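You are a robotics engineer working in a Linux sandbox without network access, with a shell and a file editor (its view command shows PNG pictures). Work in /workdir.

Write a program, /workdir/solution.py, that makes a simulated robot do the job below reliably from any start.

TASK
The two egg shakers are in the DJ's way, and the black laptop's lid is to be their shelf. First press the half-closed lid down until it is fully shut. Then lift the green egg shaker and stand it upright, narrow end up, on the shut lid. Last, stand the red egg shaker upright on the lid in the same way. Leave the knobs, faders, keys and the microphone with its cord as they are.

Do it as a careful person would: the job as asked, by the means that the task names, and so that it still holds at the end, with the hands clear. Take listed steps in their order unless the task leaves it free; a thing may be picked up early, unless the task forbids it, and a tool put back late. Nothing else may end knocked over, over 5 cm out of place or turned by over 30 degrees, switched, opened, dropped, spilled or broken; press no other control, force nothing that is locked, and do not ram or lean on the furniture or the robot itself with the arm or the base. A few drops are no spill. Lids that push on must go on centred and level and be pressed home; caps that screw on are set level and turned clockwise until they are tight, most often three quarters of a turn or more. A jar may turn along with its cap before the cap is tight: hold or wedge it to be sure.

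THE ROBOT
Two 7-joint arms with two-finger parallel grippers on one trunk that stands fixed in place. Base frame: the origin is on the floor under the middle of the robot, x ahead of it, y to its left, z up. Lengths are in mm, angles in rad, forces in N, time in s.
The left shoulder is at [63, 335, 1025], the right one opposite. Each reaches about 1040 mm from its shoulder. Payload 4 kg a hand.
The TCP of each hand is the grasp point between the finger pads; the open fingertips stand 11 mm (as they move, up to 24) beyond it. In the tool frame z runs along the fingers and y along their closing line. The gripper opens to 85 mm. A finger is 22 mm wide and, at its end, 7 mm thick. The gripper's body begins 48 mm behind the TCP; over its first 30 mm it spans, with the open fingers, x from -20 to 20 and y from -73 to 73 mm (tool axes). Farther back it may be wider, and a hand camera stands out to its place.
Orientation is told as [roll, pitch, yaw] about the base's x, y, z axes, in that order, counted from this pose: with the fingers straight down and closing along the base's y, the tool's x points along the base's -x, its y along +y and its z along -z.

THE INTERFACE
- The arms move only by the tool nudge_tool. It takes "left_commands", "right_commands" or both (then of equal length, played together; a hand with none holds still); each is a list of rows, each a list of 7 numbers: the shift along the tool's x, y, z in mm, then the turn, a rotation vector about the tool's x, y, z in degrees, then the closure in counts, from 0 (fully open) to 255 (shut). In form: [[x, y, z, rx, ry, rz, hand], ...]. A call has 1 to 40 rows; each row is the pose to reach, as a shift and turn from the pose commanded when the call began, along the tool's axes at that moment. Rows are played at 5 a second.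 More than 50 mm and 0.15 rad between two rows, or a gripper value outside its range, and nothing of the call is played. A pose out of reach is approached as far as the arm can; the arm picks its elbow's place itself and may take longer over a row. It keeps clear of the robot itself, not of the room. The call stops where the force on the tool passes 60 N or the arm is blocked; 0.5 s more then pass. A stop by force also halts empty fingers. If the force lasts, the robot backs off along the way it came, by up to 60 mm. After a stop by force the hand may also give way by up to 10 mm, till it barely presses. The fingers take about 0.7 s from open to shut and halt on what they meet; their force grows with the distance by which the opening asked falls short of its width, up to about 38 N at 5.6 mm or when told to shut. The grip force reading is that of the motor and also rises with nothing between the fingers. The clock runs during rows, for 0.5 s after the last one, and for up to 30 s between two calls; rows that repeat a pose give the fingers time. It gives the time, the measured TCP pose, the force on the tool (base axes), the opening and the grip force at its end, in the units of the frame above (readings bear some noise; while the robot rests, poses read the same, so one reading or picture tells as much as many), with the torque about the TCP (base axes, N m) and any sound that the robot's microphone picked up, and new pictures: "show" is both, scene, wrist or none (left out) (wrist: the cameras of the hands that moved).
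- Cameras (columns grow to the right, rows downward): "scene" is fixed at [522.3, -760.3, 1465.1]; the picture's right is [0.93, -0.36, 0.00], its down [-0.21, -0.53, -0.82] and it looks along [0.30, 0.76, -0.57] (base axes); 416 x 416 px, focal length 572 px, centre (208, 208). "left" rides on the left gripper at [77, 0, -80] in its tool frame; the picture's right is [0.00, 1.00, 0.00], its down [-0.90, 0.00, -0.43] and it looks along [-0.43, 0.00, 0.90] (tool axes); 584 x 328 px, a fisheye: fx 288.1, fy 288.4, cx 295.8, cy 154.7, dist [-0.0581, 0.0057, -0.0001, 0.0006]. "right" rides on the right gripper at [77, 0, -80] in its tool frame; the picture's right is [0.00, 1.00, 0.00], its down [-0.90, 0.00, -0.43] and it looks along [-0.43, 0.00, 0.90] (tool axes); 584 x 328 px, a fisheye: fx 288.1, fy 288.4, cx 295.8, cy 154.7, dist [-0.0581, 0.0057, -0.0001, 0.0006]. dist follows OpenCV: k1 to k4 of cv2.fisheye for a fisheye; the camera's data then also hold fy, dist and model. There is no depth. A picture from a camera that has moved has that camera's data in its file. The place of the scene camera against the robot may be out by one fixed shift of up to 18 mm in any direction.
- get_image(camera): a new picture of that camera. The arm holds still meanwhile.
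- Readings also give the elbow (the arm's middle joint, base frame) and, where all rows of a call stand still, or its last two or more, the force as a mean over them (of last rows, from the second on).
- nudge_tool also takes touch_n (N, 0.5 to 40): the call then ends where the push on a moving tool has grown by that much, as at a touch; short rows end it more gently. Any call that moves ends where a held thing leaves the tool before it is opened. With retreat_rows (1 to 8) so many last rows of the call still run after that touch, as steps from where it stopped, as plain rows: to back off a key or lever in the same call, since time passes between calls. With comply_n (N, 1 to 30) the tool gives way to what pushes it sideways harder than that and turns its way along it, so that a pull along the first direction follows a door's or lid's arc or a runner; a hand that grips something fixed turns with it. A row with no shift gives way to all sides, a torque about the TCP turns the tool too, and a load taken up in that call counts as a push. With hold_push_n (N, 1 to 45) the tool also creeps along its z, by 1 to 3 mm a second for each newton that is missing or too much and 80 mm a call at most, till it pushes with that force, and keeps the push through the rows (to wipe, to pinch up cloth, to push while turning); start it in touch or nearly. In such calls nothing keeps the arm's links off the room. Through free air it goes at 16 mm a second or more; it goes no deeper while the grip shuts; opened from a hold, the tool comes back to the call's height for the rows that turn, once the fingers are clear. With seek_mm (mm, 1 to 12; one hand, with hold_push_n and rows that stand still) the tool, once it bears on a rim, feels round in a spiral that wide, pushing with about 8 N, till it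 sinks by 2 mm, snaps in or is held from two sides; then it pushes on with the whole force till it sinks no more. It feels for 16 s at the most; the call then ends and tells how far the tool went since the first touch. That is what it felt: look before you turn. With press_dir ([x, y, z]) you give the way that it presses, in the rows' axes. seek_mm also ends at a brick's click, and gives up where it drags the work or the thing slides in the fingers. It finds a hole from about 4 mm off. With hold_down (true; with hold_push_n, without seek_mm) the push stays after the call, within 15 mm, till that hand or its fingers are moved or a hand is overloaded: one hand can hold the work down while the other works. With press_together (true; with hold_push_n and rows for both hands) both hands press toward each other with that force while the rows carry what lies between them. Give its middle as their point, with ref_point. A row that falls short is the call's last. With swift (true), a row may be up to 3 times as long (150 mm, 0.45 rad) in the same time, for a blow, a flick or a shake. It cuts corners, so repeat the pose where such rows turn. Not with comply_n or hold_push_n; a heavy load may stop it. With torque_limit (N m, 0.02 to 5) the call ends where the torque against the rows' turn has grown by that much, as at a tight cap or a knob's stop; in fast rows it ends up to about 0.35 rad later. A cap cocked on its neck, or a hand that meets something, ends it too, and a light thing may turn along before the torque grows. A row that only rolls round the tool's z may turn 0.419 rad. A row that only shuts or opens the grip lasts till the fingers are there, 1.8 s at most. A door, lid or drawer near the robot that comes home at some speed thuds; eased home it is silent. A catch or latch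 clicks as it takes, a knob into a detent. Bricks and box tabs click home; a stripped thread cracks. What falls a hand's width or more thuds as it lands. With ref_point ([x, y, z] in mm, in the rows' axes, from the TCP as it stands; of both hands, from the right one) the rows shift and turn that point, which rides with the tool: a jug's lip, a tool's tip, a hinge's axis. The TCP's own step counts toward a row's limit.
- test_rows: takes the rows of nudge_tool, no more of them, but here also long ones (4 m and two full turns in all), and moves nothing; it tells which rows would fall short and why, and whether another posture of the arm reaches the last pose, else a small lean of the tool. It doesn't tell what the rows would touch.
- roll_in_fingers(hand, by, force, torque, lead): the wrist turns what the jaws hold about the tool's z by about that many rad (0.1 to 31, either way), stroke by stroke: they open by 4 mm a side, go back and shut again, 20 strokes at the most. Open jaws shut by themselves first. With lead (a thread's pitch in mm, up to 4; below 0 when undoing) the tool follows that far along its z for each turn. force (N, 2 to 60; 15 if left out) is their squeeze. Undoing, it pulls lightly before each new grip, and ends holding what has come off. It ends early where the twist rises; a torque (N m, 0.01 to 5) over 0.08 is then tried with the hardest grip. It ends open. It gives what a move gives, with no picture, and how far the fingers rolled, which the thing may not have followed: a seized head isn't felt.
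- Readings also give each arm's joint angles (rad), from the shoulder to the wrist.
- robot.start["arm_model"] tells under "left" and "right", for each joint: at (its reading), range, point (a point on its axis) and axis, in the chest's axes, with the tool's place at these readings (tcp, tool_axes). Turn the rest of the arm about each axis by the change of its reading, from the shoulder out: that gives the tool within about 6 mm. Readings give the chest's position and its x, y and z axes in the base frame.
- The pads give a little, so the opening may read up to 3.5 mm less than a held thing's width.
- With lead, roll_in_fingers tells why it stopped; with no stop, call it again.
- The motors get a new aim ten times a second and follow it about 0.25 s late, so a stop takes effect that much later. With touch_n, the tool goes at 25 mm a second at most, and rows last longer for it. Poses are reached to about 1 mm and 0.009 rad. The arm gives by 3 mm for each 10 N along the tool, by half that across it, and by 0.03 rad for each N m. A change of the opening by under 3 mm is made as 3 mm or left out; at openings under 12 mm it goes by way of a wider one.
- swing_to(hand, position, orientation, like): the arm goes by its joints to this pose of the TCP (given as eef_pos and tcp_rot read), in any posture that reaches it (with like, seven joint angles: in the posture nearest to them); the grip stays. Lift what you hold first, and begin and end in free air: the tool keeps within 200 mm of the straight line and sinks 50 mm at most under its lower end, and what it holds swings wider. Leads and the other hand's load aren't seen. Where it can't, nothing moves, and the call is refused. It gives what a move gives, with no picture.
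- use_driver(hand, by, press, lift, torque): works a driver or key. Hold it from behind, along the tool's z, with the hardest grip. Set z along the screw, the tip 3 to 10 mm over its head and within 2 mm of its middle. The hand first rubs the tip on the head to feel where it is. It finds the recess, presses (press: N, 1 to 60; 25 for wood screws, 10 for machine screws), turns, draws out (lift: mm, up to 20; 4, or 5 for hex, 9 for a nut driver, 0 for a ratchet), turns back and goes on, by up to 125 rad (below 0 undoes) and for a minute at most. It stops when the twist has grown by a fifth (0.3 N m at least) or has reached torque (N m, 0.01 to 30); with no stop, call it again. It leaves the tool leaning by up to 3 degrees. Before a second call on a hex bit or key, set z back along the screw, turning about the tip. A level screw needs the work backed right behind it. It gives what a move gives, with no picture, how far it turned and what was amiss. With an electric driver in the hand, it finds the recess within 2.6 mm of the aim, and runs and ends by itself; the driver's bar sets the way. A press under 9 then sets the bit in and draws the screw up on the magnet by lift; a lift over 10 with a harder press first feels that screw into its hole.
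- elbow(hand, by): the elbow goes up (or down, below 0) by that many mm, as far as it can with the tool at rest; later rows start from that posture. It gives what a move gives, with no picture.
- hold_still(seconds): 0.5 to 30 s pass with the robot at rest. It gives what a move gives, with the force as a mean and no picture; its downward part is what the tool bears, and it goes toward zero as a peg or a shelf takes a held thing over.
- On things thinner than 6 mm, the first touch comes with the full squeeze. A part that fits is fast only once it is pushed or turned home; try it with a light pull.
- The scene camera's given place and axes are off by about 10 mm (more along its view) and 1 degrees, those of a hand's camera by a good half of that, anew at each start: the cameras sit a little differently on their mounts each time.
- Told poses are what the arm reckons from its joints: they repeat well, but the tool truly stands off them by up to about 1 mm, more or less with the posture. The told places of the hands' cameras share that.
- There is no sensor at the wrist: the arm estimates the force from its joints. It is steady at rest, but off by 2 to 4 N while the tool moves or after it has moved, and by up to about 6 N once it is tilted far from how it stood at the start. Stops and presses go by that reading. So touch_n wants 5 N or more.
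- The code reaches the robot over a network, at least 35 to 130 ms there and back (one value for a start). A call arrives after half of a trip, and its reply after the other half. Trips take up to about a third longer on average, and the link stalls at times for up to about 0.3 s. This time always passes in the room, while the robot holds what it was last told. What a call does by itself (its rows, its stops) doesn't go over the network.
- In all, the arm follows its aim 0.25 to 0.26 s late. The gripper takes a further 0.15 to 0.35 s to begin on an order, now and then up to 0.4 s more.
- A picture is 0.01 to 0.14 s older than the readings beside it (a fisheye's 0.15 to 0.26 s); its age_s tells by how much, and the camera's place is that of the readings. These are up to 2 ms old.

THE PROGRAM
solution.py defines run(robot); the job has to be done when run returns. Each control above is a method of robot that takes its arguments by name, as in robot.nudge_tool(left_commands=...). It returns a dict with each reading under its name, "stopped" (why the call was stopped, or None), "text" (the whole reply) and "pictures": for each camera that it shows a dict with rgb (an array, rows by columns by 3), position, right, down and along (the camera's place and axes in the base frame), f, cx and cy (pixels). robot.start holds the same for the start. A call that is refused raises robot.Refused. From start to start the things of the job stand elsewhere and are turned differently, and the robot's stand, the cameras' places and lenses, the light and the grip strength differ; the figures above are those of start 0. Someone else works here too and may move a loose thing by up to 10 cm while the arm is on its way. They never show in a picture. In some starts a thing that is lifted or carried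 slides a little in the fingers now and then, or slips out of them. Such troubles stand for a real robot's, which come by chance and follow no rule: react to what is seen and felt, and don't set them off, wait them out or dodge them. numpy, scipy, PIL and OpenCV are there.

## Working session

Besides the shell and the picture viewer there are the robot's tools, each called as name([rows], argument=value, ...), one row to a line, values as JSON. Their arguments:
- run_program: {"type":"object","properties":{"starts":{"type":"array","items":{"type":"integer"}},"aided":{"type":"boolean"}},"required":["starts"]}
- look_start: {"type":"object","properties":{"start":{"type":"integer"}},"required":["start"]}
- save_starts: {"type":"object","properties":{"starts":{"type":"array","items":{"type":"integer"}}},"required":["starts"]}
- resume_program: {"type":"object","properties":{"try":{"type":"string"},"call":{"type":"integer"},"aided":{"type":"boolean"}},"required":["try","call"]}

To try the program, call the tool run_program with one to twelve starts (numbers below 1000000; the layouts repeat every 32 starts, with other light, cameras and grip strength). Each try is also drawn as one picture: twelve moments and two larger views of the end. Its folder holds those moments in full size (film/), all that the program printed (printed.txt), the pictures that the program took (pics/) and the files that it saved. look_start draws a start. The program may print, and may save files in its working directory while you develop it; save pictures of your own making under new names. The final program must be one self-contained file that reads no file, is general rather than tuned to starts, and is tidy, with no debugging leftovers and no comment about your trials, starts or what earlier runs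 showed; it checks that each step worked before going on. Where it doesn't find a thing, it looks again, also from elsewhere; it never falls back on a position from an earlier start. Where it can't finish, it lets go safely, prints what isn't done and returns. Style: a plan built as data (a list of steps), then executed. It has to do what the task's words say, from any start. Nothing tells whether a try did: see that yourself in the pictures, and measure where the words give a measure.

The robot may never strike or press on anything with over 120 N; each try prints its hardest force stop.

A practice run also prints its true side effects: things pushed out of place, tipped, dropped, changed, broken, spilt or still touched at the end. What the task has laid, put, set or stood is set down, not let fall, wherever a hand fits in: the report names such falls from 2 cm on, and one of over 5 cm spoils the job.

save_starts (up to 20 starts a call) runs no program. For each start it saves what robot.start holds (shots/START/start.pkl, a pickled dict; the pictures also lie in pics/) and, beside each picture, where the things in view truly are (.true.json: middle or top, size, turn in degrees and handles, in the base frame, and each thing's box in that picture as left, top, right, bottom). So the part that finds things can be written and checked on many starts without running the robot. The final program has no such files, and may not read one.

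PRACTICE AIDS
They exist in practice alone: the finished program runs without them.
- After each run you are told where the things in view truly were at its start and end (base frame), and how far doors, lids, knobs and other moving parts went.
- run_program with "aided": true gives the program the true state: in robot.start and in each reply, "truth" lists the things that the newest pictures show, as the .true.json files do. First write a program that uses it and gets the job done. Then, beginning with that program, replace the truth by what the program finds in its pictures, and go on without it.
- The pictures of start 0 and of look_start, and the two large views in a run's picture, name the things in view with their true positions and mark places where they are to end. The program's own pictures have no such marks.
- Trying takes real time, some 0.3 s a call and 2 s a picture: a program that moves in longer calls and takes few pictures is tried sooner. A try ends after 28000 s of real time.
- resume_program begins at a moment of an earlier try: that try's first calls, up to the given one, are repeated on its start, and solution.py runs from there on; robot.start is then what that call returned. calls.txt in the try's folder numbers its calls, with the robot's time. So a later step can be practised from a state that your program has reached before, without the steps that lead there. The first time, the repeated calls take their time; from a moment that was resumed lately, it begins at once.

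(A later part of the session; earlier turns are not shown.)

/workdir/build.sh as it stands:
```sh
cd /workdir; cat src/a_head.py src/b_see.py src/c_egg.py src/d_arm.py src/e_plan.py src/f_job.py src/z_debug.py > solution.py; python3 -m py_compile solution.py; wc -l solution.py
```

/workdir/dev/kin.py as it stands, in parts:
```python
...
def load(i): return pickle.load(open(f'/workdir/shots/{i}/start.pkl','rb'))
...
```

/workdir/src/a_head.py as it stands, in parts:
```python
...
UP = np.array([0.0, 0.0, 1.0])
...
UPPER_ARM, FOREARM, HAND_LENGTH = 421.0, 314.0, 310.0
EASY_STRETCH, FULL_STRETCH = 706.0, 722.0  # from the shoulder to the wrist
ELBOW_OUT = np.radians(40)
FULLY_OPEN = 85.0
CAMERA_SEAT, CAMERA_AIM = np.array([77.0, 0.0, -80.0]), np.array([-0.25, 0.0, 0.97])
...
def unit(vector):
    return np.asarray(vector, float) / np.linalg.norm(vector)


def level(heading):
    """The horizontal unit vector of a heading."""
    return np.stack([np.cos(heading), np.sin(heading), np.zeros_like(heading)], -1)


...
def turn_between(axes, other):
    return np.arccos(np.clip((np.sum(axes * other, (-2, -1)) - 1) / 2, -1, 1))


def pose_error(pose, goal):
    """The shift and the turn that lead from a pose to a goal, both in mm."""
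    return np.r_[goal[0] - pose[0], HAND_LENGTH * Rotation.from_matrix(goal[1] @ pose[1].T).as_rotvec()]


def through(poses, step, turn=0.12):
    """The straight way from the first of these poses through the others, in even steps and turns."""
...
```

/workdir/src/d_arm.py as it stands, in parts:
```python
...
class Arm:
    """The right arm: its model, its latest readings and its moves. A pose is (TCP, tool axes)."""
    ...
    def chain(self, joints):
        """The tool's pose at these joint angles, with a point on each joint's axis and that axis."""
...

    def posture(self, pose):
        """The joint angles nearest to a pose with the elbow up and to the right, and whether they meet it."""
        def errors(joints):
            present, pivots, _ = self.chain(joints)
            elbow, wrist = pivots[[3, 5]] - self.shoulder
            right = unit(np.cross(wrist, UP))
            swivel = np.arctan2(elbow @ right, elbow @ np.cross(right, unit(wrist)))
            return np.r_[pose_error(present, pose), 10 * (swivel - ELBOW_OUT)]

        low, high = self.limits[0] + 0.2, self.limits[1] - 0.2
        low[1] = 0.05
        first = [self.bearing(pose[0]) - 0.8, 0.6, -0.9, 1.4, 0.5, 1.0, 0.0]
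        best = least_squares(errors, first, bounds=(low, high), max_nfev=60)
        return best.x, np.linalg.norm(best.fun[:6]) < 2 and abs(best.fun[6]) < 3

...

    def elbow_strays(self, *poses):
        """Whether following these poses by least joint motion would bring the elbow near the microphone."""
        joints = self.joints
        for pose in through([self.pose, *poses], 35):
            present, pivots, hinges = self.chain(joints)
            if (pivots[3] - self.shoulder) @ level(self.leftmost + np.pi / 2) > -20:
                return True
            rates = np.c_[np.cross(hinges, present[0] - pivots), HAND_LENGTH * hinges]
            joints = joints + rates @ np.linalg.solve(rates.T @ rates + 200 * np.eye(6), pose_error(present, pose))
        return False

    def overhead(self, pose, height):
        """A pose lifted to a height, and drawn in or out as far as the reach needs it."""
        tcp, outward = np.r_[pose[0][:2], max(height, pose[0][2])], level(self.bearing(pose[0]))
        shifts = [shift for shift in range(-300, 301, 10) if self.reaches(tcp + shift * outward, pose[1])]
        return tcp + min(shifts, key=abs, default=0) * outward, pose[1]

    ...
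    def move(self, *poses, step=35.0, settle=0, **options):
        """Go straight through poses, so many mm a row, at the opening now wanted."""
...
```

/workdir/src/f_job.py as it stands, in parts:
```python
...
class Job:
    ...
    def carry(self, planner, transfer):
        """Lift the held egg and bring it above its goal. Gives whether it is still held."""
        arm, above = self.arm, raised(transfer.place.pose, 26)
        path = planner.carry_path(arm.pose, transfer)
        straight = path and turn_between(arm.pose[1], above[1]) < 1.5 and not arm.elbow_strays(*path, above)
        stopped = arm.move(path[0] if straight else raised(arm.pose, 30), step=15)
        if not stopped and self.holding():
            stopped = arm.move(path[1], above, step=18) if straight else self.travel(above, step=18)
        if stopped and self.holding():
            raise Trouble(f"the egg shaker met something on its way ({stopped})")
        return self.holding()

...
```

```bash
cd /workdir; sh build.sh; python3 dev/brief.py 007_start50 2>/dev/null; grep -E "plan|nudge" runs/007_start50/notes.txt | sed -n 10,26p | cut -c1-150
```

```text
1113 solution.py
   #17 nudge 36.4 [ 913. -101.  853.] gap 0.0 sw 29 [ 0.07  1.18 -0.52  0.94  1.1   0.38 -0.72] stopped in row 13 (right hand): the force on the tool 
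   #18 nudge 37.9 [ 870. -114.  948.] gap 0.0 sw 28 [ 0.    0.96 -0.57  1.12  1.03  0.43 -0.69] 
   #19 nudge 39.5 [ 831. -166. 1043.] gap 85.1 sw 50 [-0.33  0.94 -1.06  1.09  0.83  0.69 -0.06] 
   #21 nudge 40.9 [ 884. -171. 1010.] gap 85.1 sw 70 [-0.2   1.2  -1.28  0.56  0.85  1.06  0.43] 
plan green 40.0 [2.21 0.   7.17] 85.0 [911.33 -36.09 855.98] [0. 0. 1.] 0.6
   #23 nudge 44.6 [ 592. -214.  953.] gap 85.1 sw 10 [-0.1   0.36 -0.43  2.07  1.41  0.2  -1.41] 
   #25 nudge 45.9 [ 609. -210.  926.] gap 85.1 sw 11 [-0.05  0.45 -0.38  2.05  1.77  0.2  -1.76] 
   #27 nudge 47.0 [ 609. -212.  928.] gap 85.1 sw 10 [-0.05  0.44 -0.37  2.05  1.74  0.19 -1.73] 
   #29 nudge 50.0 [ 637. -207.  882.] gap 85.1 sw 18 [-0.13  0.62 -0.5   2.    2.05  0.33 -1.97] 
   #31 nudge 52.7 [ 637. -207.  882.] gap 41.6 sw 18 [-0.13  0.62 -0.5   2.    2.05  0.33 -1.97] 
   #32 nudge 54.1 [ 638. -207.  932.] gap 41.6 sw 10 [-0.01  0.48 -0.33  1.96  1.47  0.2  -1.45] 
   #33 nudge 58.9 [904. -37. 881.] gap 41.6 sw 45 [ 0.15  1.27 -0.79  0.6   0.95  0.76 -0.31] 
   #34 nudge 63.4 [905. -37. 861.] gap 41.6 sw 44 [ 0.14  1.28 -0.77  0.63  0.96  0.71 -0.34] stopped in row 20 (right hand): the force on the tool ch
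   #35 nudge 65.0 [905. -37. 860.] gap 63.2 sw 44 [ 0.14  1.29 -0.77  0.62  0.95  0.72 -0.33] 
   #36 nudge 67.3 [865. -52. 942.] gap 63.2 sw 40 [ 0.08  1.08 -0.76  0.84  0.92  0.74 -0.41] 
   #37 nudge 68.5 [835. -62. 953.] gap 85.1 sw 44 [ 0.15  1.11 -0.8   0.61  0.82  1.1  -0.26] 
   #39 nudge 70.4 [ 825. -122.  950.] gap 85.1 sw 60 [-0.33  1.15 -1.16  1.08  0.81  0.66  0.27] 
```

run_program(starts=[2002])

```text
start 2002: the program ran to its end; ended at 119 s after 72 calls; force stops 0; side effects: none; picture: runs/021_start2002/film.png
truly, at the start (base frame, mm): laptop lid middle [1013.0, -59.0, 883.0], turned to 28.8 degrees (shut 0.0, open 116.0); egg shaker middle [643.0, -206.0, 879.0], turned 15.0 degrees; laptop middle [1002.0, -67.0, 810.0], turned -52.0 degrees; egg shaker middle [796.0, -373.0, 879.0], turned -124.0 degrees; broadcast microphone middle [372.0, -81.0, 1203.0], turned to -0.0 degrees (shut -40.0, open 30.0); microphone yoke middle [404.0, -58.0, 1234.0], turned to 0.0 degrees (shut -60.0, open 60.0); mixer channel one fader middle [558.0, 179.0, 880.0], slid to 57.0 (shut 0.0, open 60.0); mixer channel two fader middle [577.0, 157.0, 879.0], slid to 54.0 (shut 0.0, open 60.0); mixer channel one pan knob middle [587.0, 208.0, 886.0], turned to 135.0 degrees (shut 0.0, open 270.0); mixer channel three fader middle [599.0, 139.0, 880.0], slid to 57.0 (shut 0.0, open 60.0); mixer channel two pan knob middle [607.0, 187.0, 886.0], turned to 135.0 degrees (shut 0.0, open 270.0); mixer channel one echo knob middle [603.0, 224.0, 889.0], turned to 0.0 degrees (shut 0.0, open 270.0); mixer channel four fader middle [619.0, 119.0, 880.0], slid to 57.0 (shut 0.0, open 60.0); mixer channel three pan knob middle [627.0, 167.0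, 886.0], turned to 135.0 degrees (shut 0.0, open 270.0); mixer channel two echo knob middle [623.0, 203.0, 889.0], turned to 0.0 degrees (shut 0.0, open 270.0); controller left play key middle [538.0, -277.0, 837.0], slid to -0.0 (shut 0.0, open 2.0)
truly, at the end (base frame, mm): laptop lid middle [1001.0, -68.0, 826.0], turned to -0.0 degrees (shut 0.0, open 116.0); egg shaker middle [912.0, -33.0, 857.0], turned 25.0 degrees; laptop middle [1002.0, -67.0, 810.0], turned -52.0 degrees; egg shaker middle [986.0, -128.0, 857.0], turned -102.0 degrees; microphone yoke middle [404.0, -58.0, 1234.0], turned to 0.0 degrees (shut -60.0, open 60.0); broadcast microphone middle [372.0, -81.0, 1203.0], turned to -0.0 degrees (shut -40.0, open 30.0); controller left gain knob middle [741.0, -242.0, 846.0], turned to 135.0 degrees (shut 0.0, open 270.0); mixer main fader middle [692.0, -34.0, 873.0], slid to -0.0 (shut 0.0, open 60.0); controller browse knob middle [767.0, -270.0, 845.0], turned to 0.0 degrees (shut 0.0, open 270.0); controller cord middle [800.0, -204.0, 807.0]; controller right gain knob middle [795.0, -296.0, 846.0], turned to 135.0 degrees (shut 0.0, open 270.0); drumstick middle [722.0, -136.0, 807.0], turned 134.0 degrees; controller left treble knob middle [723.0, -260.0, 846.0], turned to 135.0 degrees (shut 0.0, open 270.0); drumstick middle [723.0, -157.0, 807.0], turned 134.0 degrees; controller master knob middle [746.0, -292.0, 846.0], turned to 135.0 degrees (shut 0.0, open 270.0); controller right treble knob middle [778.0, -313.0, 846.0], turned to 135.0 degrees (shut 0.0, open 270.0)
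truly, parts that move: laptop lid turns from 0 (shut) to 116 (open) degrees: 28.8 at the start, -0 to 28.8 on the way, -0 at the end; broadcast microphone turns from -40 (shut) to 30 (open) degrees: -0 at the start, -0 to -0 on the way, -0 at the end; microphone yoke turns from -60 (shut) to 60 (open) degrees: 0 at the start, 0 to 0 on the way, 0 at the end; mixer channel one fader slides from 0 (shut) to 60 (open) mm: 57 at the start, 57 to 57 on the way, 57 at the end; mixer channel two fader slides from 0 (shut) to 60 (open) mm: 54 at the start, 54 to 54 on the way, 54 at the end; mixer channel one pan knob turns from 0 (shut) to 270 (open) degrees: 135 at the start, 135 to 135 on the way, 135 at the end; mixer channel three fader slides from 0 (shut) to 60 (open) mm: 57 at the start, 57 to 57 on the way, 57 at the end; mixer channel two pan knob turns from 0 (shut) to 270 (open) degrees: 135 at the start, 135 to 135 on the way, 135 at the end
Done: find the egg shakers and the controller.
Done: press the laptop's lid shut.
Done: stand the green egg shaker on the lid.
Done: stand the red egg shaker on the lid.
Done: check the shelf with the hand clear.
```

```bash
cd /workdir; grep -E "plan|nudge|swing|close|REF" runs/021_start2002/notes.txt | cut -c1-130 | sed -n 12,40p; python3 dev/w7.py 021; python3 - <<'E'
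import json,glob,numpy as np
for f in sorted(glob.glob('/workdir/runs/020_start2002/pics/0[23]*_right.json')):
    d=json.load(open(f)); print(f[-14:], np.round(d['position']), np.round(d['along'],2), np.round(d['right'],2))
E
```

```text
   #18 nudge 37.9 [ 873. -110.  950.] gap 0.0 sw 32 [ 0.    0.99 -0.64  1.07  1.07  0.5  -0.69] 
   #19 nudge 39.7 [ 815. -173. 1076.] gap 85.1 sw 51 [-0.36  0.89 -1.11  1.1   0.82  0.76 -0.06] 
   #21 nudge 41.2 [ 872. -178. 1033.] gap 85.1 sw 67 [-0.24  1.15 -1.25  0.62  0.78  1.05  0.42] 
plan green 40.0 0.0 85.0 [912.71 -33.25 855.33] [0. 0. 1.] 0.6
   #23 nudge 44.7 [ 594. -214.  954.] gap 85.1 sw 7 [ 0.01  0.35 -0.28  2.06  1.26  0.14 -1.28] 
close_in 70 [-0.1  -0.67  1.56]
   #25 nudge 46.5 [ 608. -212.  929.] gap 85.1 sw -7 [ 0.5   0.41  0.36  2.08  1.31 -0.11 -1.4 ] 
close_in 45 [ 0.33 -0.86  0.91]
   #27 nudge 49.1 [ 609. -212. 1059.] gap 85.1 sw 16 [-0.42  0.29 -0.82  1.82  0.68  0.49 -0.63] 
   #28 swing 51.2 [ 610. -212. 1059.] gap 85.1 sw 37 [-0.69  0.52 -1.34  1.81  1.13  0.74 -0.97] 
   #29 nudge 52.8 [ 609. -213.  929.] gap 85.1 sw 33 [-0.46  0.64 -1.    2.04  1.73  0.57 -1.58] 
close_in 45 [ 0.1  -1.13  0.48]
   #31 nudge 56.0 [ 638. -208.  883.] gap 85.1 sw 37 [-0.4   0.78 -0.94  1.99  1.9   0.61 -1.68] 
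close_in 0 [ 0.61 -1.15 -0.83]
   #33 nudge 58.4 [ 637. -208.  883.] gap 41.6 sw 37 [-0.4   0.78 -0.94  1.99  1.9   0.61 -1.68] 
   #34 nudge 59.6 [ 637. -208.  913.] gap 41.6 sw 35 [-0.41  0.71 -0.96  1.96  1.74  0.58 -1.55] 
   #35 nudge 64.0 [907. -35. 886.] gap 41.6 sw 60 [ 0.13  1.32 -1.05  0.57  1.23  0.85 -0.36] 
   #36 nudge 68.7 [907. -35. 862.] gap 41.6 sw 61 [ 0.12  1.35 -1.07  0.59  1.28  0.82 -0.39] stopped in row 20 (right hand): the 
   #37 nudge 70.3 [907. -35. 862.] gap 62.8 sw 61 [ 0.12  1.35 -1.07  0.59  1.28  0.82 -0.39] 
   #38 nudge 72.9 [867. -50. 944.] gap 62.8 sw 56 [ 0.03  1.17 -1.05  0.81  1.24  0.87 -0.49] 
   #39 nudge 74.2 [837. -59. 952.] gap 85.1 sw 60 [ 0.12  1.18 -1.09  0.57  1.1   1.19 -0.3 ] 
   #41 nudge 76.2 [ 826. -119.  949.] gap 85.1 sw 72 [-0.36  1.24 -1.37  1.09  1.11  0.75  0.12] 
plan red 50.0 0.0 85.0 [ 986.71 -127.72  855.33] [0. 0. 1.] 0.95
   #43 nudge 79.2 [ 735. -370.  941.] gap 85.1 sw -7 [ 0.13  0.59  0.26  1.84  0.59 -0.18 -0.69] 
close_in 70 [ 29.2  -13.53   4.25]
   #45 nudge 81.0 [ 688. -366.  994.] gap 85.1 sw -3 [ 0.09  0.41  0.19  1.93  0.63 -0.08 -0.69] 
   #46 nudge 83.1 [ 736. -370.  987.] gap 85.1 sw 13 [-0.18  0.74 -0.26  1.03  0.21  1.1  -0.13] 
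   #48 nudge 85.4 [ 697. -414.  946.] gap 85.1 sw 34 [-0.9   0.76 -0.86  1.71  0.14  0.23  0.65] 
plan red 50.0 0.0 85.0 [ 986.71 -127.72  855.33] [0. 0. 1.] 0.95
021_start2002 113/164:fore#23nu 114/294:cam#1nu 132/170:fore#35nu 141/141:fore#65nu 146/153:wrist#28sw
025_right.json [ 811. -175. 1186.] [ 0.3   0.18 -0.94] [ 0.5  -0.87 -0.  ]
027_right.json [ 875. -176. 1145.] [ 0.21  0.19 -0.96] [ 0.66 -0.75 -0.  ]
030_right.json [ 599. -213. 1063.] [ 0.25  0.04 -0.97] [ 0.17 -0.98 -0.  ]
032_right.json [ 615. -211. 1041.] [ 0.25  0.04 -0.97] [ 0.17 -0.98  0.  ]
034_right.json [ 616. -212. 1041.] [ 0.25  0.04 -0.97] [ 0.17 -0.98  0.  ]
037_right.json [ 646. -206.  994.] [ 0.25  0.04 -0.97] [ 0.17 -0.98  0.  ]
```

```bash
cd /workdir; cat > dev/w9.py <<'E'
exec(open('/workdir/dev/lib.py').read())
class R: pass
def swv(arm,q):
    elbow, wrist = arm.chain(q)[1][[3, 5]] - arm.shoulder; right = unit(np.cross(wrist, UP))
    return np.degrees(np.arctan2(elbow @ right, elbow @ np.cross(right, unit(wrist))))
rows=[]
for d in sorted(sum([glob.glob('/workdir/runs/'+a+'*') for a in sys.argv[1:]],[])):
    n=int(d.split('start')[1])%32; r=R(); r.start=kin.load(n); arm=Arm(r)
    L=pickle.load(open(d+'/log.pkl','rb')); last=None
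    for i,(nm,k,rep) in enumerate(L):
        if nm=='get_image': continue
        if nm=='nudge_tool' and last is not None and i>3 and not rep['stopped']:
            arm.reply=last; tcp,A=arm.pose; q=arm.joints; s0=swv(arm,q); smin=s0; w=abs(q[5])
            for row in k['right_commands']:
                pose=(tcp+A@row[:3],A@Rotation.from_rotvec(row[3:6],degrees=True).as_matrix())
                present,pivots,hinges=arm.chain(q); rates=np.c_[np.cross(hinges,present[0]-pivots),HAND_LENGTH*hinges]
                q=q+rates@np.linalg.solve(rates.T@rates+200*np.eye(6),pose_error(present,pose)); smin=min(smin,swv(arm,q)); w=min(w,abs(q[5]))
            qa=np.array(rep['right_joint angles'])
            rows.append((d[14:],i+1,s0,smin,swv(arm,q),swv(arm,qa),w,qa[5],rep['right_finger_gap']))
        last=rep
X=np.array([r[2:] for r in rows])
for lo,hi in ((0,.15),(.15,.3),(.3,.45),(.45,.7),(.7,3)):
    m=(X[:,4]>=lo)&(X[:,4]<hi); e=X[m,3]-X[m,2]; print(lo,hi,m.sum(),'err min/med/max',np.round([e.min(),np.median(e),e.max()],1))
for r in rows:
    if (min(r[3],r[5])<25 and r[2]>=25) or r[5]-r[4]<-8: print(r[0],r[1],np.round(r[2:],2))
E
python3 dev/w9.py 016 017 019 021
```

```text
0 0.15 47 err min/med/max [-15.8   0.1   8. ]
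0.15 0.3 33 err min/med/max [-38.9  -0.    1.8]
0.3 0.45 77 err min/med/max [-9.1 -0.1  1.6]
0.45 0.7 225 err min/med/max [-5.8 -0.   8.1]
0.7 3 249 err min/med/max [-1.8 -0.1  2.6]
016_start48 61 [48.9 43.2 43.5 34.8  0.3  0.9 85.1]
016_start49 23 [64.9 22.7 22.7 23.8  0.4  0.4 85.2]
016_start49 41 [57.3 11.  11.   9.9  0.1  0.1 85.2]
016_start49 57 [43.1 43.1 58.9 48.3  0.3  1.1 85.2]
016_start49 69 [49.  12.1 12.1 13.3  0.6  0.6 57.1]
016_start49 98 [30.1 16.3 16.7 11.9  0.1  0.9 85.2]
016_start49 104 [33.2 15.6 16.5 17.8  0.4  1.  85.2]
016_start51 48 [53.7 24.8 24.9 25.8  0.4  0.6 85. ]
016_start51 54 [25.5 24.7 24.7 24.2  0.5  0.5 85. ]
016_start53 29 [26.1 24.7 24.7 23.7  0.4  0.4 85.1]
016_start53 41 [58.3  5.4  5.4  5.5  0.1  0.1 85.1]
017_start52 41 [57.7 17.7 17.8 17.4  0.3  0.3 85. ]
017_start52 61 [50.9 44.  44.5 36.4  0.4  1.1 84.7]
017_start54 23 [66.   9.8  9.8  7.3  0.2  0.2 85. ]
017_start54 41 [55.8  7.2  7.2  7.1  0.2  0.2 85. ]
017_start55 41 [57.1 17.9 18.  19.1  0.3  0.3 85.2]
017_start55 61 [49.7 43.6 44.  34.9  0.4  1.  85.2]
017_start57 41 [55.4 21.2 21.4 22.   0.4  0.5 84.7]
017_start59 25 [25.6 25.2 25.3 24.8  0.5  0.5 85.3]
017_start59 29 [25.4 23.2 23.2 22.7  0.4  0.4 85.3]
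017_start59 41 [56.5  4.9  4.9  5.7  0.   0.  85.3]
017_start60 48 [46.3 16.4 16.8 18.4  0.3  0.4 85.1]
019_start56 86 [47.  41.1 41.5 33.1  0.3  0.9 85.1]
019_start57 86 [45.1 37.4 37.9 29.1  0.3  1.  85.2]
021_start2002 23 [67.3  7.   7.   6.7  0.1  0.1 85.1]
021_start2002 25 [ 6.7  1.7  1.7 -7.9  0.1 -0.1 85.1]
021_start2002 43 [72.1 29.9 31.2 -7.7  0.3 -0.2 85.1]
021_start2002 46 [-3.9 -3.9 28.1 12.3  0.1  1.1 85.1]
021_start2002 50 [33.5  1.4  1.4  2.8  0.  -0.1 85.1]
```

```bash
cd /workdir; python3 - <<'E'
def rep(p,a,b):
    s=open(p).read(); assert s.count(a)==1,(p,a); open(p,'w').write(s.replace(a,b))
rep('src/d_arm.py','''    def posture(self, pose):
''','''    def swivel(self, pivots):
        """How far the elbow is turned from upright to the right, about the line from shoulder to wrist."""
        elbow, wrist = pivots[[3, 5]] - self.shoulder
        right = unit(np.cross(wrist, UP))
        return np.arctan2(elbow @ right, elbow @ np.cross(right, unit(wrist)))

    def posture(self, pose):
''')
rep('src/d_arm.py','''            elbow, wrist = pivots[[3, 5]] - self.shoulder
            right = unit(np.cross(wrist, UP))
            swivel = np.arctan2(elbow @ right, elbow @ np.cross(right, unit(wrist)))
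            return np.r_[pose_error(present, pose), 10 * (swivel - ELBOW_OUT)]
''','''            return np.r_[pose_error(present, pose), 10 * (self.swivel(pivots) - ELBOW_OUT)]
''')
s=open('src/d_arm.py').read()
old=s[s.index("    def elbow_strays("):s.index("    def overhead(")]
rep('src/d_arm.py',old,'''    def elbow_strays(self, *poses, least=ELBOW_LEAST):
        """Whether following these poses by least joint motion would bring the elbow in toward the microphone.

        With the elbow upright the wrist may come straight, and then the elbow can wander far in a short move.
        """
        joints = self.joints
        for pose in through([self.pose, *poses], 35) + [poses[-1]]:
            present, pivots, hinges = self.chain(joints)
            if self.swivel(pivots) < least or (pivots[3] - self.shoulder) @ level(self.leftmost + np.pi / 2) > -20:
                return True
            rates = np.c_[np.cross(hinges, present[0] - pivots), HAND_LENGTH * hinges]
            joints = joints + rates @ np.linalg.solve(rates.T @ rates + 200 * np.eye(6), pose_error(present, pose))
        return False

''')
rep('src/a_head.py','ELBOW_OUT = np.radians(40)\n','ELBOW_OUT, ELBOW_LEAST = np.radians(45), np.radians(25)\n')
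rep('src/f_job.py','''        straight = path and turn_between(arm.pose[1], above[1]) < 1.5 and not arm.elbow_strays(*path, above)
''','''        straight = (path and turn_between(arm.pose[1], above[1]) < 1.5
                    and not arm.elbow_strays(*path, above, least=ELBOW_LEAST / 2))
''')
E
sed -i 's/ELBOW_OUT, ELBOW_LEAST = np.radians(45)/ELBOW_OUT, ELBOW_LEAST = np.radians(40)/' src/a_head.py; sh build.sh
```

```text
1120 solution.py
```

run_program(starts=[2002,82,86,91])

```text
start 2002: the program ran to its end; ended at 123 s after 68 calls; force stops 0; side effects: none; picture: runs/022_start2002/film.png
truly, at the start (base frame, mm): laptop lid middle [1013.0, -59.0, 883.0], turned to 28.8 degrees (shut 0.0, open 116.0); egg shaker middle [643.0, -206.0, 879.0], turned 15.0 degrees; laptop middle [1002.0, -67.0, 810.0], turned -52.0 degrees; egg shaker middle [796.0, -373.0, 879.0], turned -124.0 degrees; broadcast microphone middle [372.0, -81.0, 1203.0], turned to -0.0 degrees (shut -40.0, open 30.0); microphone yoke middle [404.0, -58.0, 1234.0], turned to 0.0 degrees (shut -60.0, open 60.0); mixer channel one fader middle [558.0, 179.0, 880.0], slid to 57.0 (shut 0.0, open 60.0); mixer channel two fader middle [577.0, 157.0, 879.0], slid to 54.0 (shut 0.0, open 60.0); mixer channel one pan knob middle [587.0, 208.0, 886.0], turned to 135.0 degrees (shut 0.0, open 270.0); mixer channel three fader middle [599.0, 139.0, 880.0], slid to 57.0 (shut 0.0, open 60.0); mixer channel two pan knob middle [607.0, 187.0, 886.0], turned to 135.0 degrees (shut 0.0, open 270.0); mixer channel one echo knob middle [603.0, 224.0, 889.0], turned to 0.0 degrees (shut 0.0, open 270.0); mixer channel four fader middle [619.0, 119.0, 880.0], slid to 57.0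 (shut 0.0, open 60.0); mixer channel three pan knob middle [627.0, 167.0, 886.0], turned to 135.0 degrees (shut 0.0, open 270.0); mixer channel two echo knob middle [623.0, 203.0, 889.0], turned to 0.0 degrees (shut 0.0, open 270.0); controller left play key middle [538.0, -277.0, 837.0], slid to -0.0 (shut 0.0, open 2.0)
truly, at the end (base frame, mm): laptop lid middle [1001.0, -68.0, 826.0], turned to -0.0 degrees (shut 0.0, open 116.0); egg shaker middle [913.0, -37.0, 857.0], turned 24.0 degrees; laptop middle [1002.0, -67.0, 810.0], turned -52.0 degrees; egg shaker middle [991.0, -128.0, 857.0], turned -100.0 degrees; microphone yoke middle [404.0, -58.0, 1234.0], turned to 0.0 degrees (shut -60.0, open 60.0); broadcast microphone middle [372.0, -81.0, 1203.0], turned to -0.0 degrees (shut -40.0, open 30.0); controller left gain knob middle [741.0, -242.0, 846.0], turned to 135.0 degrees (shut 0.0, open 270.0); mixer main fader middle [692.0, -34.0, 873.0], slid to -0.0 (shut 0.0, open 60.0); controller browse knob middle [767.0, -270.0, 845.0], turned to 0.0 degrees (shut 0.0, open 270.0); controller cord middle [800.0, -204.0, 807.0]; controller right gain knob middle [795.0, -296.0, 846.0], turned to 135.0 degrees (shut 0.0, open 270.0); controller left treble knob middle [723.0, -260.0, 846.0], turned to 135.0 degrees (shut 0.0, open 270.0); drumstick middle [722.0, -136.0, 807.0], turned 134.0 degrees; drumstick middle [723.0, -157.0, 807.0], turned 134.0 degrees; controller master knob middle [746.0, -292.0, 846.0], turned to 135.0 degrees (shut 0.0, open 270.0); controller right treble knob middle [778.0, -313.0, 846.0], turned to 135.0 degrees (shut 0.0, open 270.0)
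truly, parts that move: laptop lid turns from 0 (shut) to 116 (open) degrees: 28.8 at the start, -0 to 28.8 on the way, -0 at the end; broadcast microphone turns from -40 (shut) to 30 (open) degrees: -0 at the start, -0 to -0 on the way, -0 at the end; microphone yoke turns from -60 (shut) to 60 (open) degrees: 0 at the start, 0 to 0 on the way, 0 at the end; mixer channel one fader slides from 0 (shut) to 60 (open) mm: 57 at the start, 57 to 57 on the way, 57 at the end; mixer channel two fader slides from 0 (shut) to 60 (open) mm: 54 at the start, 54 to 54 on the way, 54 at the end; mixer channel one pan knob turns from 0 (shut) to 270 (open) degrees: 135 at the start, 135 to 135 on the way, 135 at the end; mixer channel three fader slides from 0 (shut) to 60 (open) mm: 57 at the start, 57 to 57 on the way, 57 at the end; mixer channel two pan knob turns from 0 (shut) to 270 (open) degrees: 135 at the start, 135 to 135 on the way, 135 at the end
Done: find the egg shakers and the controller.
Done: press the laptop's lid shut.
Done: stand the green egg shaker on the lid.
Done: stand the red egg shaker on the lid.
Done: check the shelf with the hand clear.

start 82: the program ran to its end; ended at 120 s after 68 calls; force stops 0; side effects: none; picture: runs/022_start82/film.png
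truly, at the start (base frame, mm): laptop lid middle [1013.0, -59.0, 883.0], turned to 28.8 degrees (shut 0.0, open 116.0); egg shaker middle [643.0, -206.0, 879.0], turned 15.0 degrees; laptop middle [1002.0, -67.0, 810.0], turned -52.0 degrees; egg shaker middle [796.0, -373.0, 879.0], turned -124.0 degrees; controller left play key middle [538.0, -277.0, 837.0], slid to -0.0 (shut 0.0, open 2.0); jog wheel cover middle [452.0, -51.0, 800.0], turned 110.0 degrees; controller left cue key middle [558.0, -296.0, 837.0], slid to -0.0 (shut 0.0, open 2.0); controller left pad one middle [560.0, -255.0, 837.0], slid to -0.0 (shut 0.0, open 2.0); controller left sync key middle [577.0, -315.0, 837.0], slid to -0.0 (shut 0.0, open 2.0); controller left pad two middle [576.0, -270.0, 837.0], slid to -0.0 (shut 0.0, open 2.0); mixer channel one fader middle [558.0, 180.0, 880.0], slid to 57.0 (shut 0.0, open 60.0); mixer channel two fader middle [576.0, 157.0, 879.0], slid to 54.0 (shut 0.0, open 60.0); controller left pad three middle [592.0, -286.0, 837.0], slid to -0.0 (shut 0.0, open 2.0); mixer channel three fader middle [599.0, 139.0, 880.0], slid to 57.0 (shut 0.0, open 60.0); twist tie middle [543.0, 53.0, 802.0], turned -135.0 degrees; controller left pad four middle [607.0, -301.0, 837.0], slid to -0.0 (shut 0.0, open 2.0)
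truly, at the end (base frame, mm): laptop lid middle [1001.0, -68.0, 826.0], turned to -0.0 degrees (shut 0.0, open 116.0); egg shaker middle [909.0, -38.0, 857.0], turned 34.0 degrees; laptop middle [1002.0, -67.0, 810.0], turned -52.0 degrees; egg shaker middle [983.0, -132.0, 857.0], turned -105.0 degrees; broadcast microphone middle [456.0, -126.0, 1203.0], turned to -0.1 degrees (shut -40.0, open 30.0); microphone yoke middle [474.0, -91.0, 1234.0], turned to 19.1 degrees (shut -60.0, open 60.0); controller left gain knob middle [741.0, -242.0, 846.0], turned to 135.0 degrees (shut 0.0, open 270.0); controller browse knob middle [767.0, -270.0, 845.0], turned to 0.0 degrees (shut 0.0, open 270.0); mixer main fader middle [692.0, -34.0, 873.0], slid to -0.0 (shut 0.0, open 60.0); controller cord middle [800.0, -204.0, 807.0]; controller right gain knob middle [795.0, -295.0, 846.0], turned to 135.0 degrees (shut 0.0, open 270.0); controller left treble knob middle [724.0, -260.0, 846.0], turned to 135.0 degrees (shut 0.0, open 270.0); drumstick middle [722.0, -136.0, 807.0], turned 134.0 degrees; drumstick middle [723.0, -157.0, 807.0], turned 134.0 degrees; controller master knob middle [746.0, -292.0, 846.0], turned to 135.0 degrees (shut 0.0, open 270.0); controller right treble knob middle [778.0, -313.0, 846.0], turned to 135.0 degrees (shut 0.0, open 270.0)
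truly, parts that move: laptop lid turns from 0 (shut) to 116 (open) degrees: 28.8 at the start, -0 to 28.8 on the way, -0 at the end; controller left play key slides from 0 (shut) to 2 (open) mm: -0 at the start, -0 to -0 on the way, -0 at the end; controller left cue key slides from 0 (shut) to 2 (open) mm: -0 at the start, -0 to -0 on the way, -0 at the end; controller left pad one slides from 0 (shut) to 2 (open) mm: -0 at the start, -0 to -0 on the way, -0 at the end; controller left sync key slides from 0 (shut) to 2 (open) mm: -0 at the start, -0 to -0 on the way, -0 at the end; controller left pad two slides from 0 (shut) to 2 (open) mm: -0 at the start, -0 to -0 on the way, -0 at the end; mixer channel one fader slides from 0 (shut) to 60 (open) mm: 57 at the start, 57 to 57 on the way, 57 at the end; mixer channel two fader slides from 0 (shut) to 60 (open) mm: 54 at the start, 54 to 54 on the way, 54 at the end
Done: find the egg shakers and the controller.
Done: press the laptop's lid shut.
Done: stand the green egg shaker on the lid.
Done: stand the red egg shaker on the lid.
Done: check the shelf with the hand clear.

start 86: the program ran to its end; ended at 115 s after 68 calls; force stops 0; side effects: none; picture: runs/022_start86/film.png
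truly, at the start (base frame, mm): laptop lid middle [994.0, -46.0, 884.0], turned to 29.3 degrees (shut 0.0, open 116.0); egg shaker middle [649.0, -151.0, 879.0], turned -135.0 degrees; laptop middle [983.0, -54.0, 810.0], turned -56.0 degrees; egg shaker middle [832.0, -317.0, 879.0], turned 118.0 degrees; broadcast microphone middle [372.0, -11.0, 1203.0], turned to -0.0 degrees (shut -40.0, open 30.0); controller left play key middle [538.0, -206.0, 837.0], slid to -0.0 (shut 0.0, open 2.0); controller left cue key middle [558.0, -225.0, 837.0], slid to -0.0 (shut 0.0, open 2.0); controller left pad one middle [560.0, -184.0, 837.0], slid to -0.0 (shut 0.0, open 2.0); controller left pad two middle [576.0, -200.0, 837.0], slid to -0.0 (shut 0.0, open 2.0); controller left sync key middle [577.0, -244.0, 837.0], slid to -0.0 (shut 0.0, open 2.0); controller left pad three middle [592.0, -215.0, 837.0], slid to -0.0 (shut 0.0, open 2.0); mixer channel one fader middle [558.0, 250.0, 880.0], slid to 57.0 (shut 0.0, open 60.0); mixer channel two fader middle [576.0, 228.0, 879.0], slid to 54.0 (shut 0.0, open 60.0); controller left pad four middle [607.0, -231.0, 837.0], slid to -0.0 (shut 0.0, open 2.0); controller left tempo slider middle [621.0, -248.0, 843.0], slid to 20.0 (shut 0.0, open 40.0); jog wheel cover middle [455.0, -95.0, 800.0], turned -153.0 degrees
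truly, at the end (base frame, mm): laptop lid middle [981.0, -55.0, 826.0], turned to -0.0 degrees (shut 0.0, open 116.0); egg shaker middle [897.0, -23.0, 857.0], turned -134.0 degrees; laptop middle [983.0, -54.0, 810.0], turned -56.0 degrees; egg shaker middle [963.0, -119.0, 857.0], turned 133.0 degrees; broadcast microphone middle [372.0, -11.0, 1203.0], turned to -0.0 degrees (shut -40.0, open 30.0); controller browse knob middle [767.0, -199.0, 845.0], turned to 0.0 degrees (shut 0.0, open 270.0); controller left gain knob middle [741.0, -171.0, 846.0], turned to 135.0 degrees (shut 0.0, open 270.0); controller right gain knob middle [795.0, -225.0, 846.0], turned to 135.0 degrees (shut 0.0, open 270.0); controller left treble knob middle [724.0, -189.0, 846.0], turned to 135.0 degrees (shut 0.0, open 270.0); controller master knob middle [746.0, -221.0, 846.0], turned to 135.0 degrees (shut 0.0, open 270.0); controller right treble knob middle [778.0, -242.0, 846.0], turned to 135.0 degrees (shut 0.0, open 270.0); controller cord middle [787.0, -152.0, 807.0]; controller left bass knob middle [706.0, -207.0, 846.0], turned to 135.0 degrees (shut 0.0, open 270.0); controller right bass knob middle [760.0, -260.0, 846.0], turned to 135.0 degrees (shut 0.0, open 270.0); controller load key middle [729.0, -238.0, 837.0], slid to -0.0 (shut 0.0, open 2.0); drumstick middle [723.0, -86.0, 807.0], turned 134.0 degrees
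truly, parts that move: laptop lid turns from 0 (shut) to 116 (open) degrees: 29.3 at the start, -0 to 29.3 on the way, -0 at the end; broadcast microphone turns from -40 (shut) to 30 (open) degrees: -0 at the start, -0 to -0 on the way, -0 at the end; controller left play key slides from 0 (shut) to 2 (open) mm: -0 at the start, -0 to -0 on the way, -0 at the end; controller left cue key slides from 0 (shut) to 2 (open) mm: -0 at the start, -0 to -0 on the way, -0 at the end; controller left pad one slides from 0 (shut) to 2 (open) mm: -0 at the start, -0 to -0 on the way, -0 at the end; controller left pad two slides from 0 (shut) to 2 (open) mm: -0 at the start, -0 to -0 on the way, -0 at the end; controller left sync key slides from 0 (shut) to 2 (open) mm: -0 at the start, -0 to -0 on the way, -0 at the end; controller left pad three slides from 0 (shut) to 2 (open) mm: -0 at the start, -0 to -0 on the way, -0 at the end
Done: find the egg shakers and the controller.
Done: press the laptop's lid shut.
Done: stand the green egg shaker on the lid.
Done: stand the red egg shaker on the lid.
Done: check the shelf with the hand clear.

start 91: the program ran to its end; ended at 111 s after 73 calls; force stops 0; side effects: none; picture: runs/022_start91/film.png
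truly, at the start (base frame, mm): laptop lid middle [983.0, -52.0, 885.0], turned to 30.0 degrees (shut 0.0, open 116.0); egg shaker middle [709.0, -175.0, 879.0], turned -112.0 degrees; laptop middle [973.0, -62.0, 810.0], turned -45.0 degrees; egg shaker middle [868.0, -296.0, 879.0], turned 138.0 degrees; broadcast microphone middle [443.0, -11.0, 1203.0], turned to -0.0 degrees (shut -40.0, open 30.0); controller left play key middle [609.0, -207.0, 837.0], slid to -0.0 (shut 0.0, open 2.0); jog wheel cover middle [522.0, 20.0, 800.0], turned 110.0 degrees; controller left cue key middle [628.0, -225.0, 837.0], slid to -0.0 (shut 0.0, open 2.0); controller left pad one middle [631.0, -184.0, 837.0], slid to -0.0 (shut 0.0, open 2.0); controller left sync key middle [648.0, -244.0, 837.0], slid to -0.0 (shut 0.0, open 2.0); jog wheel cover middle [526.0, -95.0, 800.0], turned -153.0 degrees; controller left pad two middle [646.0, -200.0, 837.0], slid to -0.0 (shut 0.0, open 2.0); controller left pad three middle [662.0, -215.0, 837.0], slid to -0.0 (shut 0.0, open 2.0); mixer channel one fader middle [629.0, 250.0, 880.0], slid to 57.0 (shut 0.0, open 60.0); mixer channel two fader middle [647.0, 228.0, 879.0], slid to 54.0 (shut 0.0, open 60.0); controller left pad four middle [678.0, -231.0, 837.0], slid to -0.0 (shut 0.0, open 2.0)
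truly, at the end (base frame, mm): laptop lid middle [972.0, -64.0, 826.0], turned to -0.0 degrees (shut 0.0, open 116.0); egg shaker middle [876.0, -38.0, 857.0], turned -109.0 degrees; laptop middle [973.0, -62.0, 810.0], turned -45.0 degrees; egg shaker middle [959.0, -124.0, 857.0], turned 163.0 degrees; broadcast microphone middle [443.0, -11.0, 1203.0], turned to -0.0 degrees (shut -40.0, open 30.0); controller left gain knob middle [812.0, -172.0, 846.0], turned to 135.0 degrees (shut 0.0, open 270.0); controller left treble knob middle [794.0, -189.0, 846.0], turned to 135.0 degrees (shut 0.0, open 270.0); controller browse knob middle [837.0, -200.0, 845.0], turned to 0.0 degrees (shut 0.0, open 270.0); controller left bass knob middle [777.0, -207.0, 846.0], turned to 135.0 degrees (shut 0.0, open 270.0); controller master knob middle [816.0, -221.0, 846.0], turned to 135.0 degrees (shut 0.0, open 270.0); left jog wheel middle [720.0, -151.0, 844.0], turned to -0.4 degrees (shut 0.0, open 360.0); controller right gain knob middle [866.0, -225.0, 846.0], turned to 135.0 degrees (shut 0.0, open 270.0); controller left filter knob middle [759.0, -225.0, 846.0], turned to 135.0 degrees (shut 0.0, open 270.0); controller right treble knob middle [848.0, -243.0, 846.0], turned to 135.0 degrees (shut 0.0, open 270.0); controller load key middle [800.0, -238.0, 837.0], slid to -0.0 (shut 0.0, open 2.0); controller right bass knob middle [831.0, -260.0, 846.0], turned to 135.0 degrees (shut 0.0, open 270.0)
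truly, parts that move: laptop lid turns from 0 (shut) to 116 (open) degrees: 30 at the start, -0 to 30 on the way, -0 at the end; broadcast microphone turns from -40 (shut) to 30 (open) degrees: -0 at the start, -0 to -0 on the way, -0 at the end; controller left play key slides from 0 (shut) to 2 (open) mm: -0 at the start, -0 to -0 on the way, -0 at the end; controller left cue key slides from 0 (shut) to 2 (open) mm: -0 at the start, -0 to -0 on the way, -0 at the end; controller left pad one slides from 0 (shut) to 2 (open) mm: -0 at the start, -0 to -0 on the way, -0 at the end; controller left sync key slides from 0 (shut) to 2 (open) mm: -0 at the start, -0 to -0 on the way, -0 at the end; controller left pad two slides from 0 (shut) to 2 (open) mm: -0 at the start, -0 to -0 on the way, -0 at the end; controller left pad three slides from 0 (shut) to 2 (open) mm: -0 at the start, -0 to -0 on the way, -0 at the end
Done: find the egg shakers and the controller.
Done: press the laptop's lid shut.
Done: stand the green egg shaker on the lid.
Done: stand the red egg shaker on the lid.
Done: check the shelf with the hand clear.
```

```bash
cd /workdir; python3 dev/brief.py 022; head -8 runs/022_start82/notes.txt | cut -c1-150; python3 - <<'E'
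import json,pickle,numpy as np
for s in ('82','2002'):
    d=json.load(open(f'/workdir/runs/022_start{s}/pics/000_right.json')); print(s,np.round(d['position']),np.round(d['along'],2))
    d=json.load(open(f'/workdir/runs/022_start{s}/pics/000_left.json')); print(s,'L',np.round(d['position']),np.round(d['along'],2))
E
ls runs/022_start82/film
```

```text
022_start2002 sw-12..74 swings 3 deck q0.75 z798.6 lap 29 q0.44 press 31.51 lap 0 q0.66 |g 40/0.0 g41.6 d3.4 d3.4 i0.39/2 |r 55/0.0 c70:6 c45:5 c45:5 c0:5 g40.0 d5.44 d5.34 i0.17/2
022_start82 sw-8..74 swings 3 deck q0.71 z800.9 lap 30 q0.4 press 28.6 lap 0 q0.57 |g 40/0.0 g41.6 d3.66 d3.56 i0.17/2 |r 50/0.0 c70:4 c45:5 c45:5 c0:4 g40.0 d4.1 d4.1 i0.17/2
022_start86 sw-4..73 swings 3 deck q0.66 z800.6 lap 30 q0.72 press 28.27 lap 0 q0.71 |g 40/0.0 g39.9 d3.33 d3.33 i0.2/2 |r 50/0.0 c70:4 c45:4 c45:4 c0:4 g39.7 d3.76 d3.76 i0.18/2
022_start91 sw26..75 swings 3 deck q0.68 z799.8 lap 30 q0.48 press 29.38 lap 5 q0.44 |g 35/0.0 c70:26 i0.28/2 |g 35/0.0 g41.6 d1.26 i0.18/2 |r 50/0.0 c45:5 c0:4 g41.6 d2.6 i0.19/2
   #1 nudge 1.6 [ 475. -412. 1098.] gap 85.2 sw 51 [ 2.08 -0.63  1.6   1.41  0.63  1.68  2.75] 
   #2 swing 11.2 [ 612. -439. 1098.] gap 85.2 sw 37 [-0.89  0.53 -1.13  1.36  0.6   1.15 -0.31] 
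   #3 nudge 12.9 [ 587. -333. 1051.] gap 85.2 sw 32 [-1.13  0.45 -1.34  1.9   0.66  0.5  -0.27] 
   #5 nudge 15.0 [ 654. -306. 1059.] gap 85.2 sw 34 [-0.49  0.59 -0.92  1.29  0.55  1.13 -0.76] 
   #7 nudge 18.4 [ 656. -314. 1061.] gap 85.2 sw 48 [-0.59  0.72 -1.22  1.27  0.81  1.25  0.49] 
   #9 nudge 20.6 [ 700. -310. 1061.] gap 85.2 sw 50 [-0.21  0.92 -0.96  0.57  0.72  1.74  0.17] 
survey [ 3.65 -4.21  4.27  0.    0.    0.01] [ 3.58 -3.91  1.91  0.    0.    0.01] [array([ 642.82, -206.46,  880.3 ]), array([ 795.89, -375.36,  879.
   #11 nudge 23.7 [ 755. -199. 1126.] gap 85.2 sw 49 [-0.52  0.74 -1.2   1.25  0.74  0.78 -0.08] 
82 [ 375. -302. 1177.] [ 0.43 -0.   -0.9 ]
82 L [ 298.   40. 1134.] [ 0.43 -0.   -0.9 ]
2002 [ 315. -240. 1199.] [ 0.43  0.   -0.9 ]
2002 L [ 365.  129. 1217.] [ 0.43 -0.   -0.9 ]
00_0s.png
01_18s.png
02_24s.png
03_42s.png
04_50s.png
05_66s.png
06_73s.png
07_83s.png
08_90s.png
09_102s.png
10_108s.png
11_120s.png
```

View /workdir/runs/022_start82/film.png

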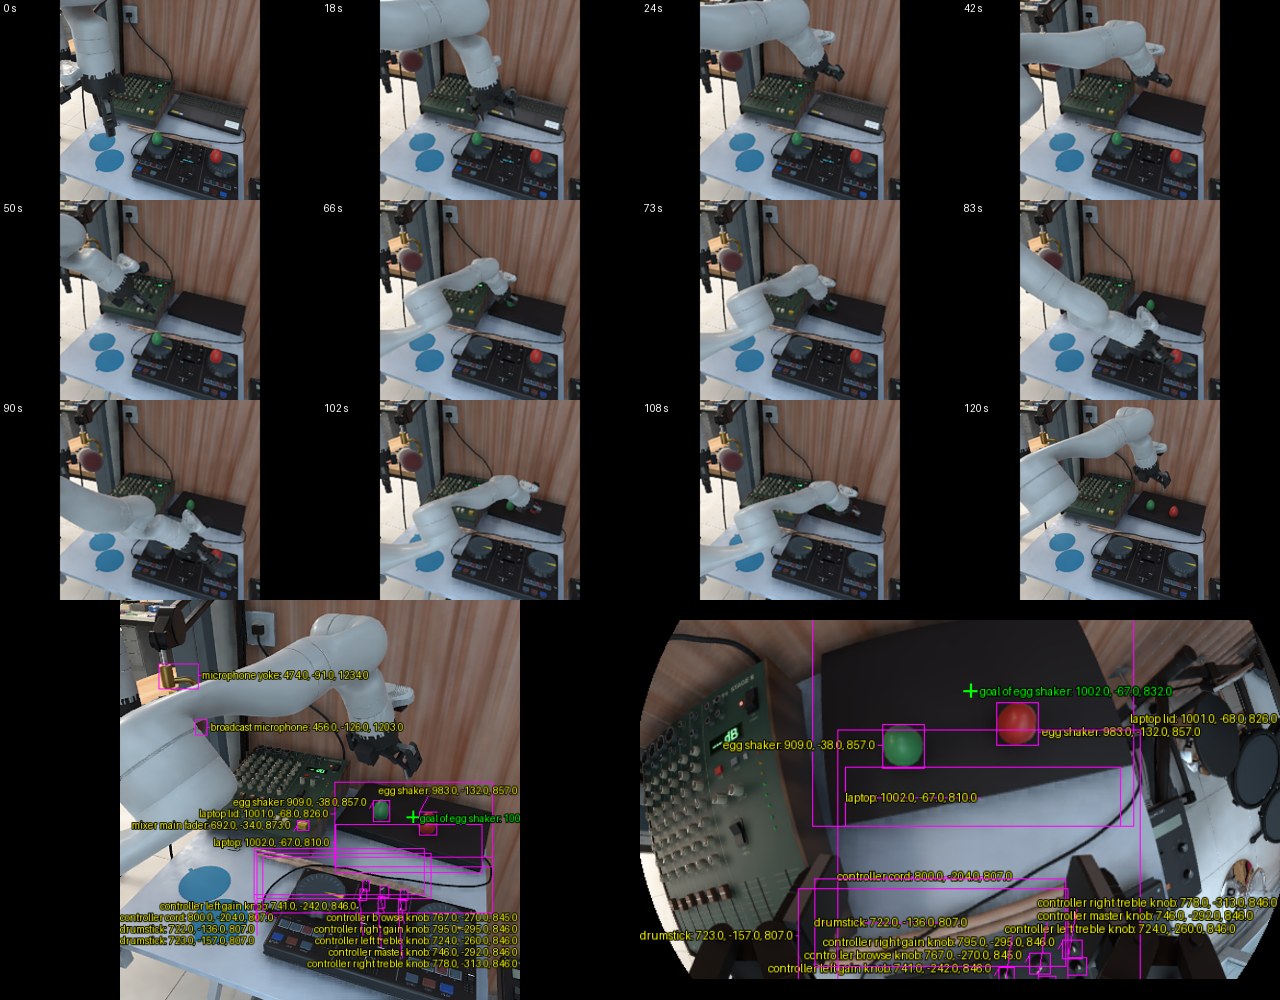

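save_starts(starts=[82])

```text
shots/82: start.pkl, pics/000_scene.true.json, pics/000_right.true.json, pics/000_left.true.json
```

```bash
cd /workdir; python3 - <<'E'
import cv2,numpy as np,glob,json
a=[cv2.imread(f'runs/022_start82/film/{f}') for f in ('00_0s.png','01_18s.png','06_73s.png')]
print([x.shape for x in a])
a=[cv2.resize(x[:220,:200],None,fx=2,fy=2,interpolation=cv2.INTER_CUBIC) for x in a]
cv2.imwrite('dev/cmp82.png',np.hstack(a))
for f in glob.glob('shots/82/pics/*.true.json'):
    T=json.load(open(f)); T=T if isinstance(T,list) else T.get('things',T)
    print(f,[(t['name'],t.get('centre',t.get('middle'))) for t in T if 'micro' in t['name'] or 'mic ' in t['name']])
E
```

```text
[(400, 640, 3), (400, 640, 3), (400, 640, 3)]
shots/82/pics/000_scene.true.json []
shots/82/pics/000_right.true.json []
shots/82/pics/000_left.true.json []
```

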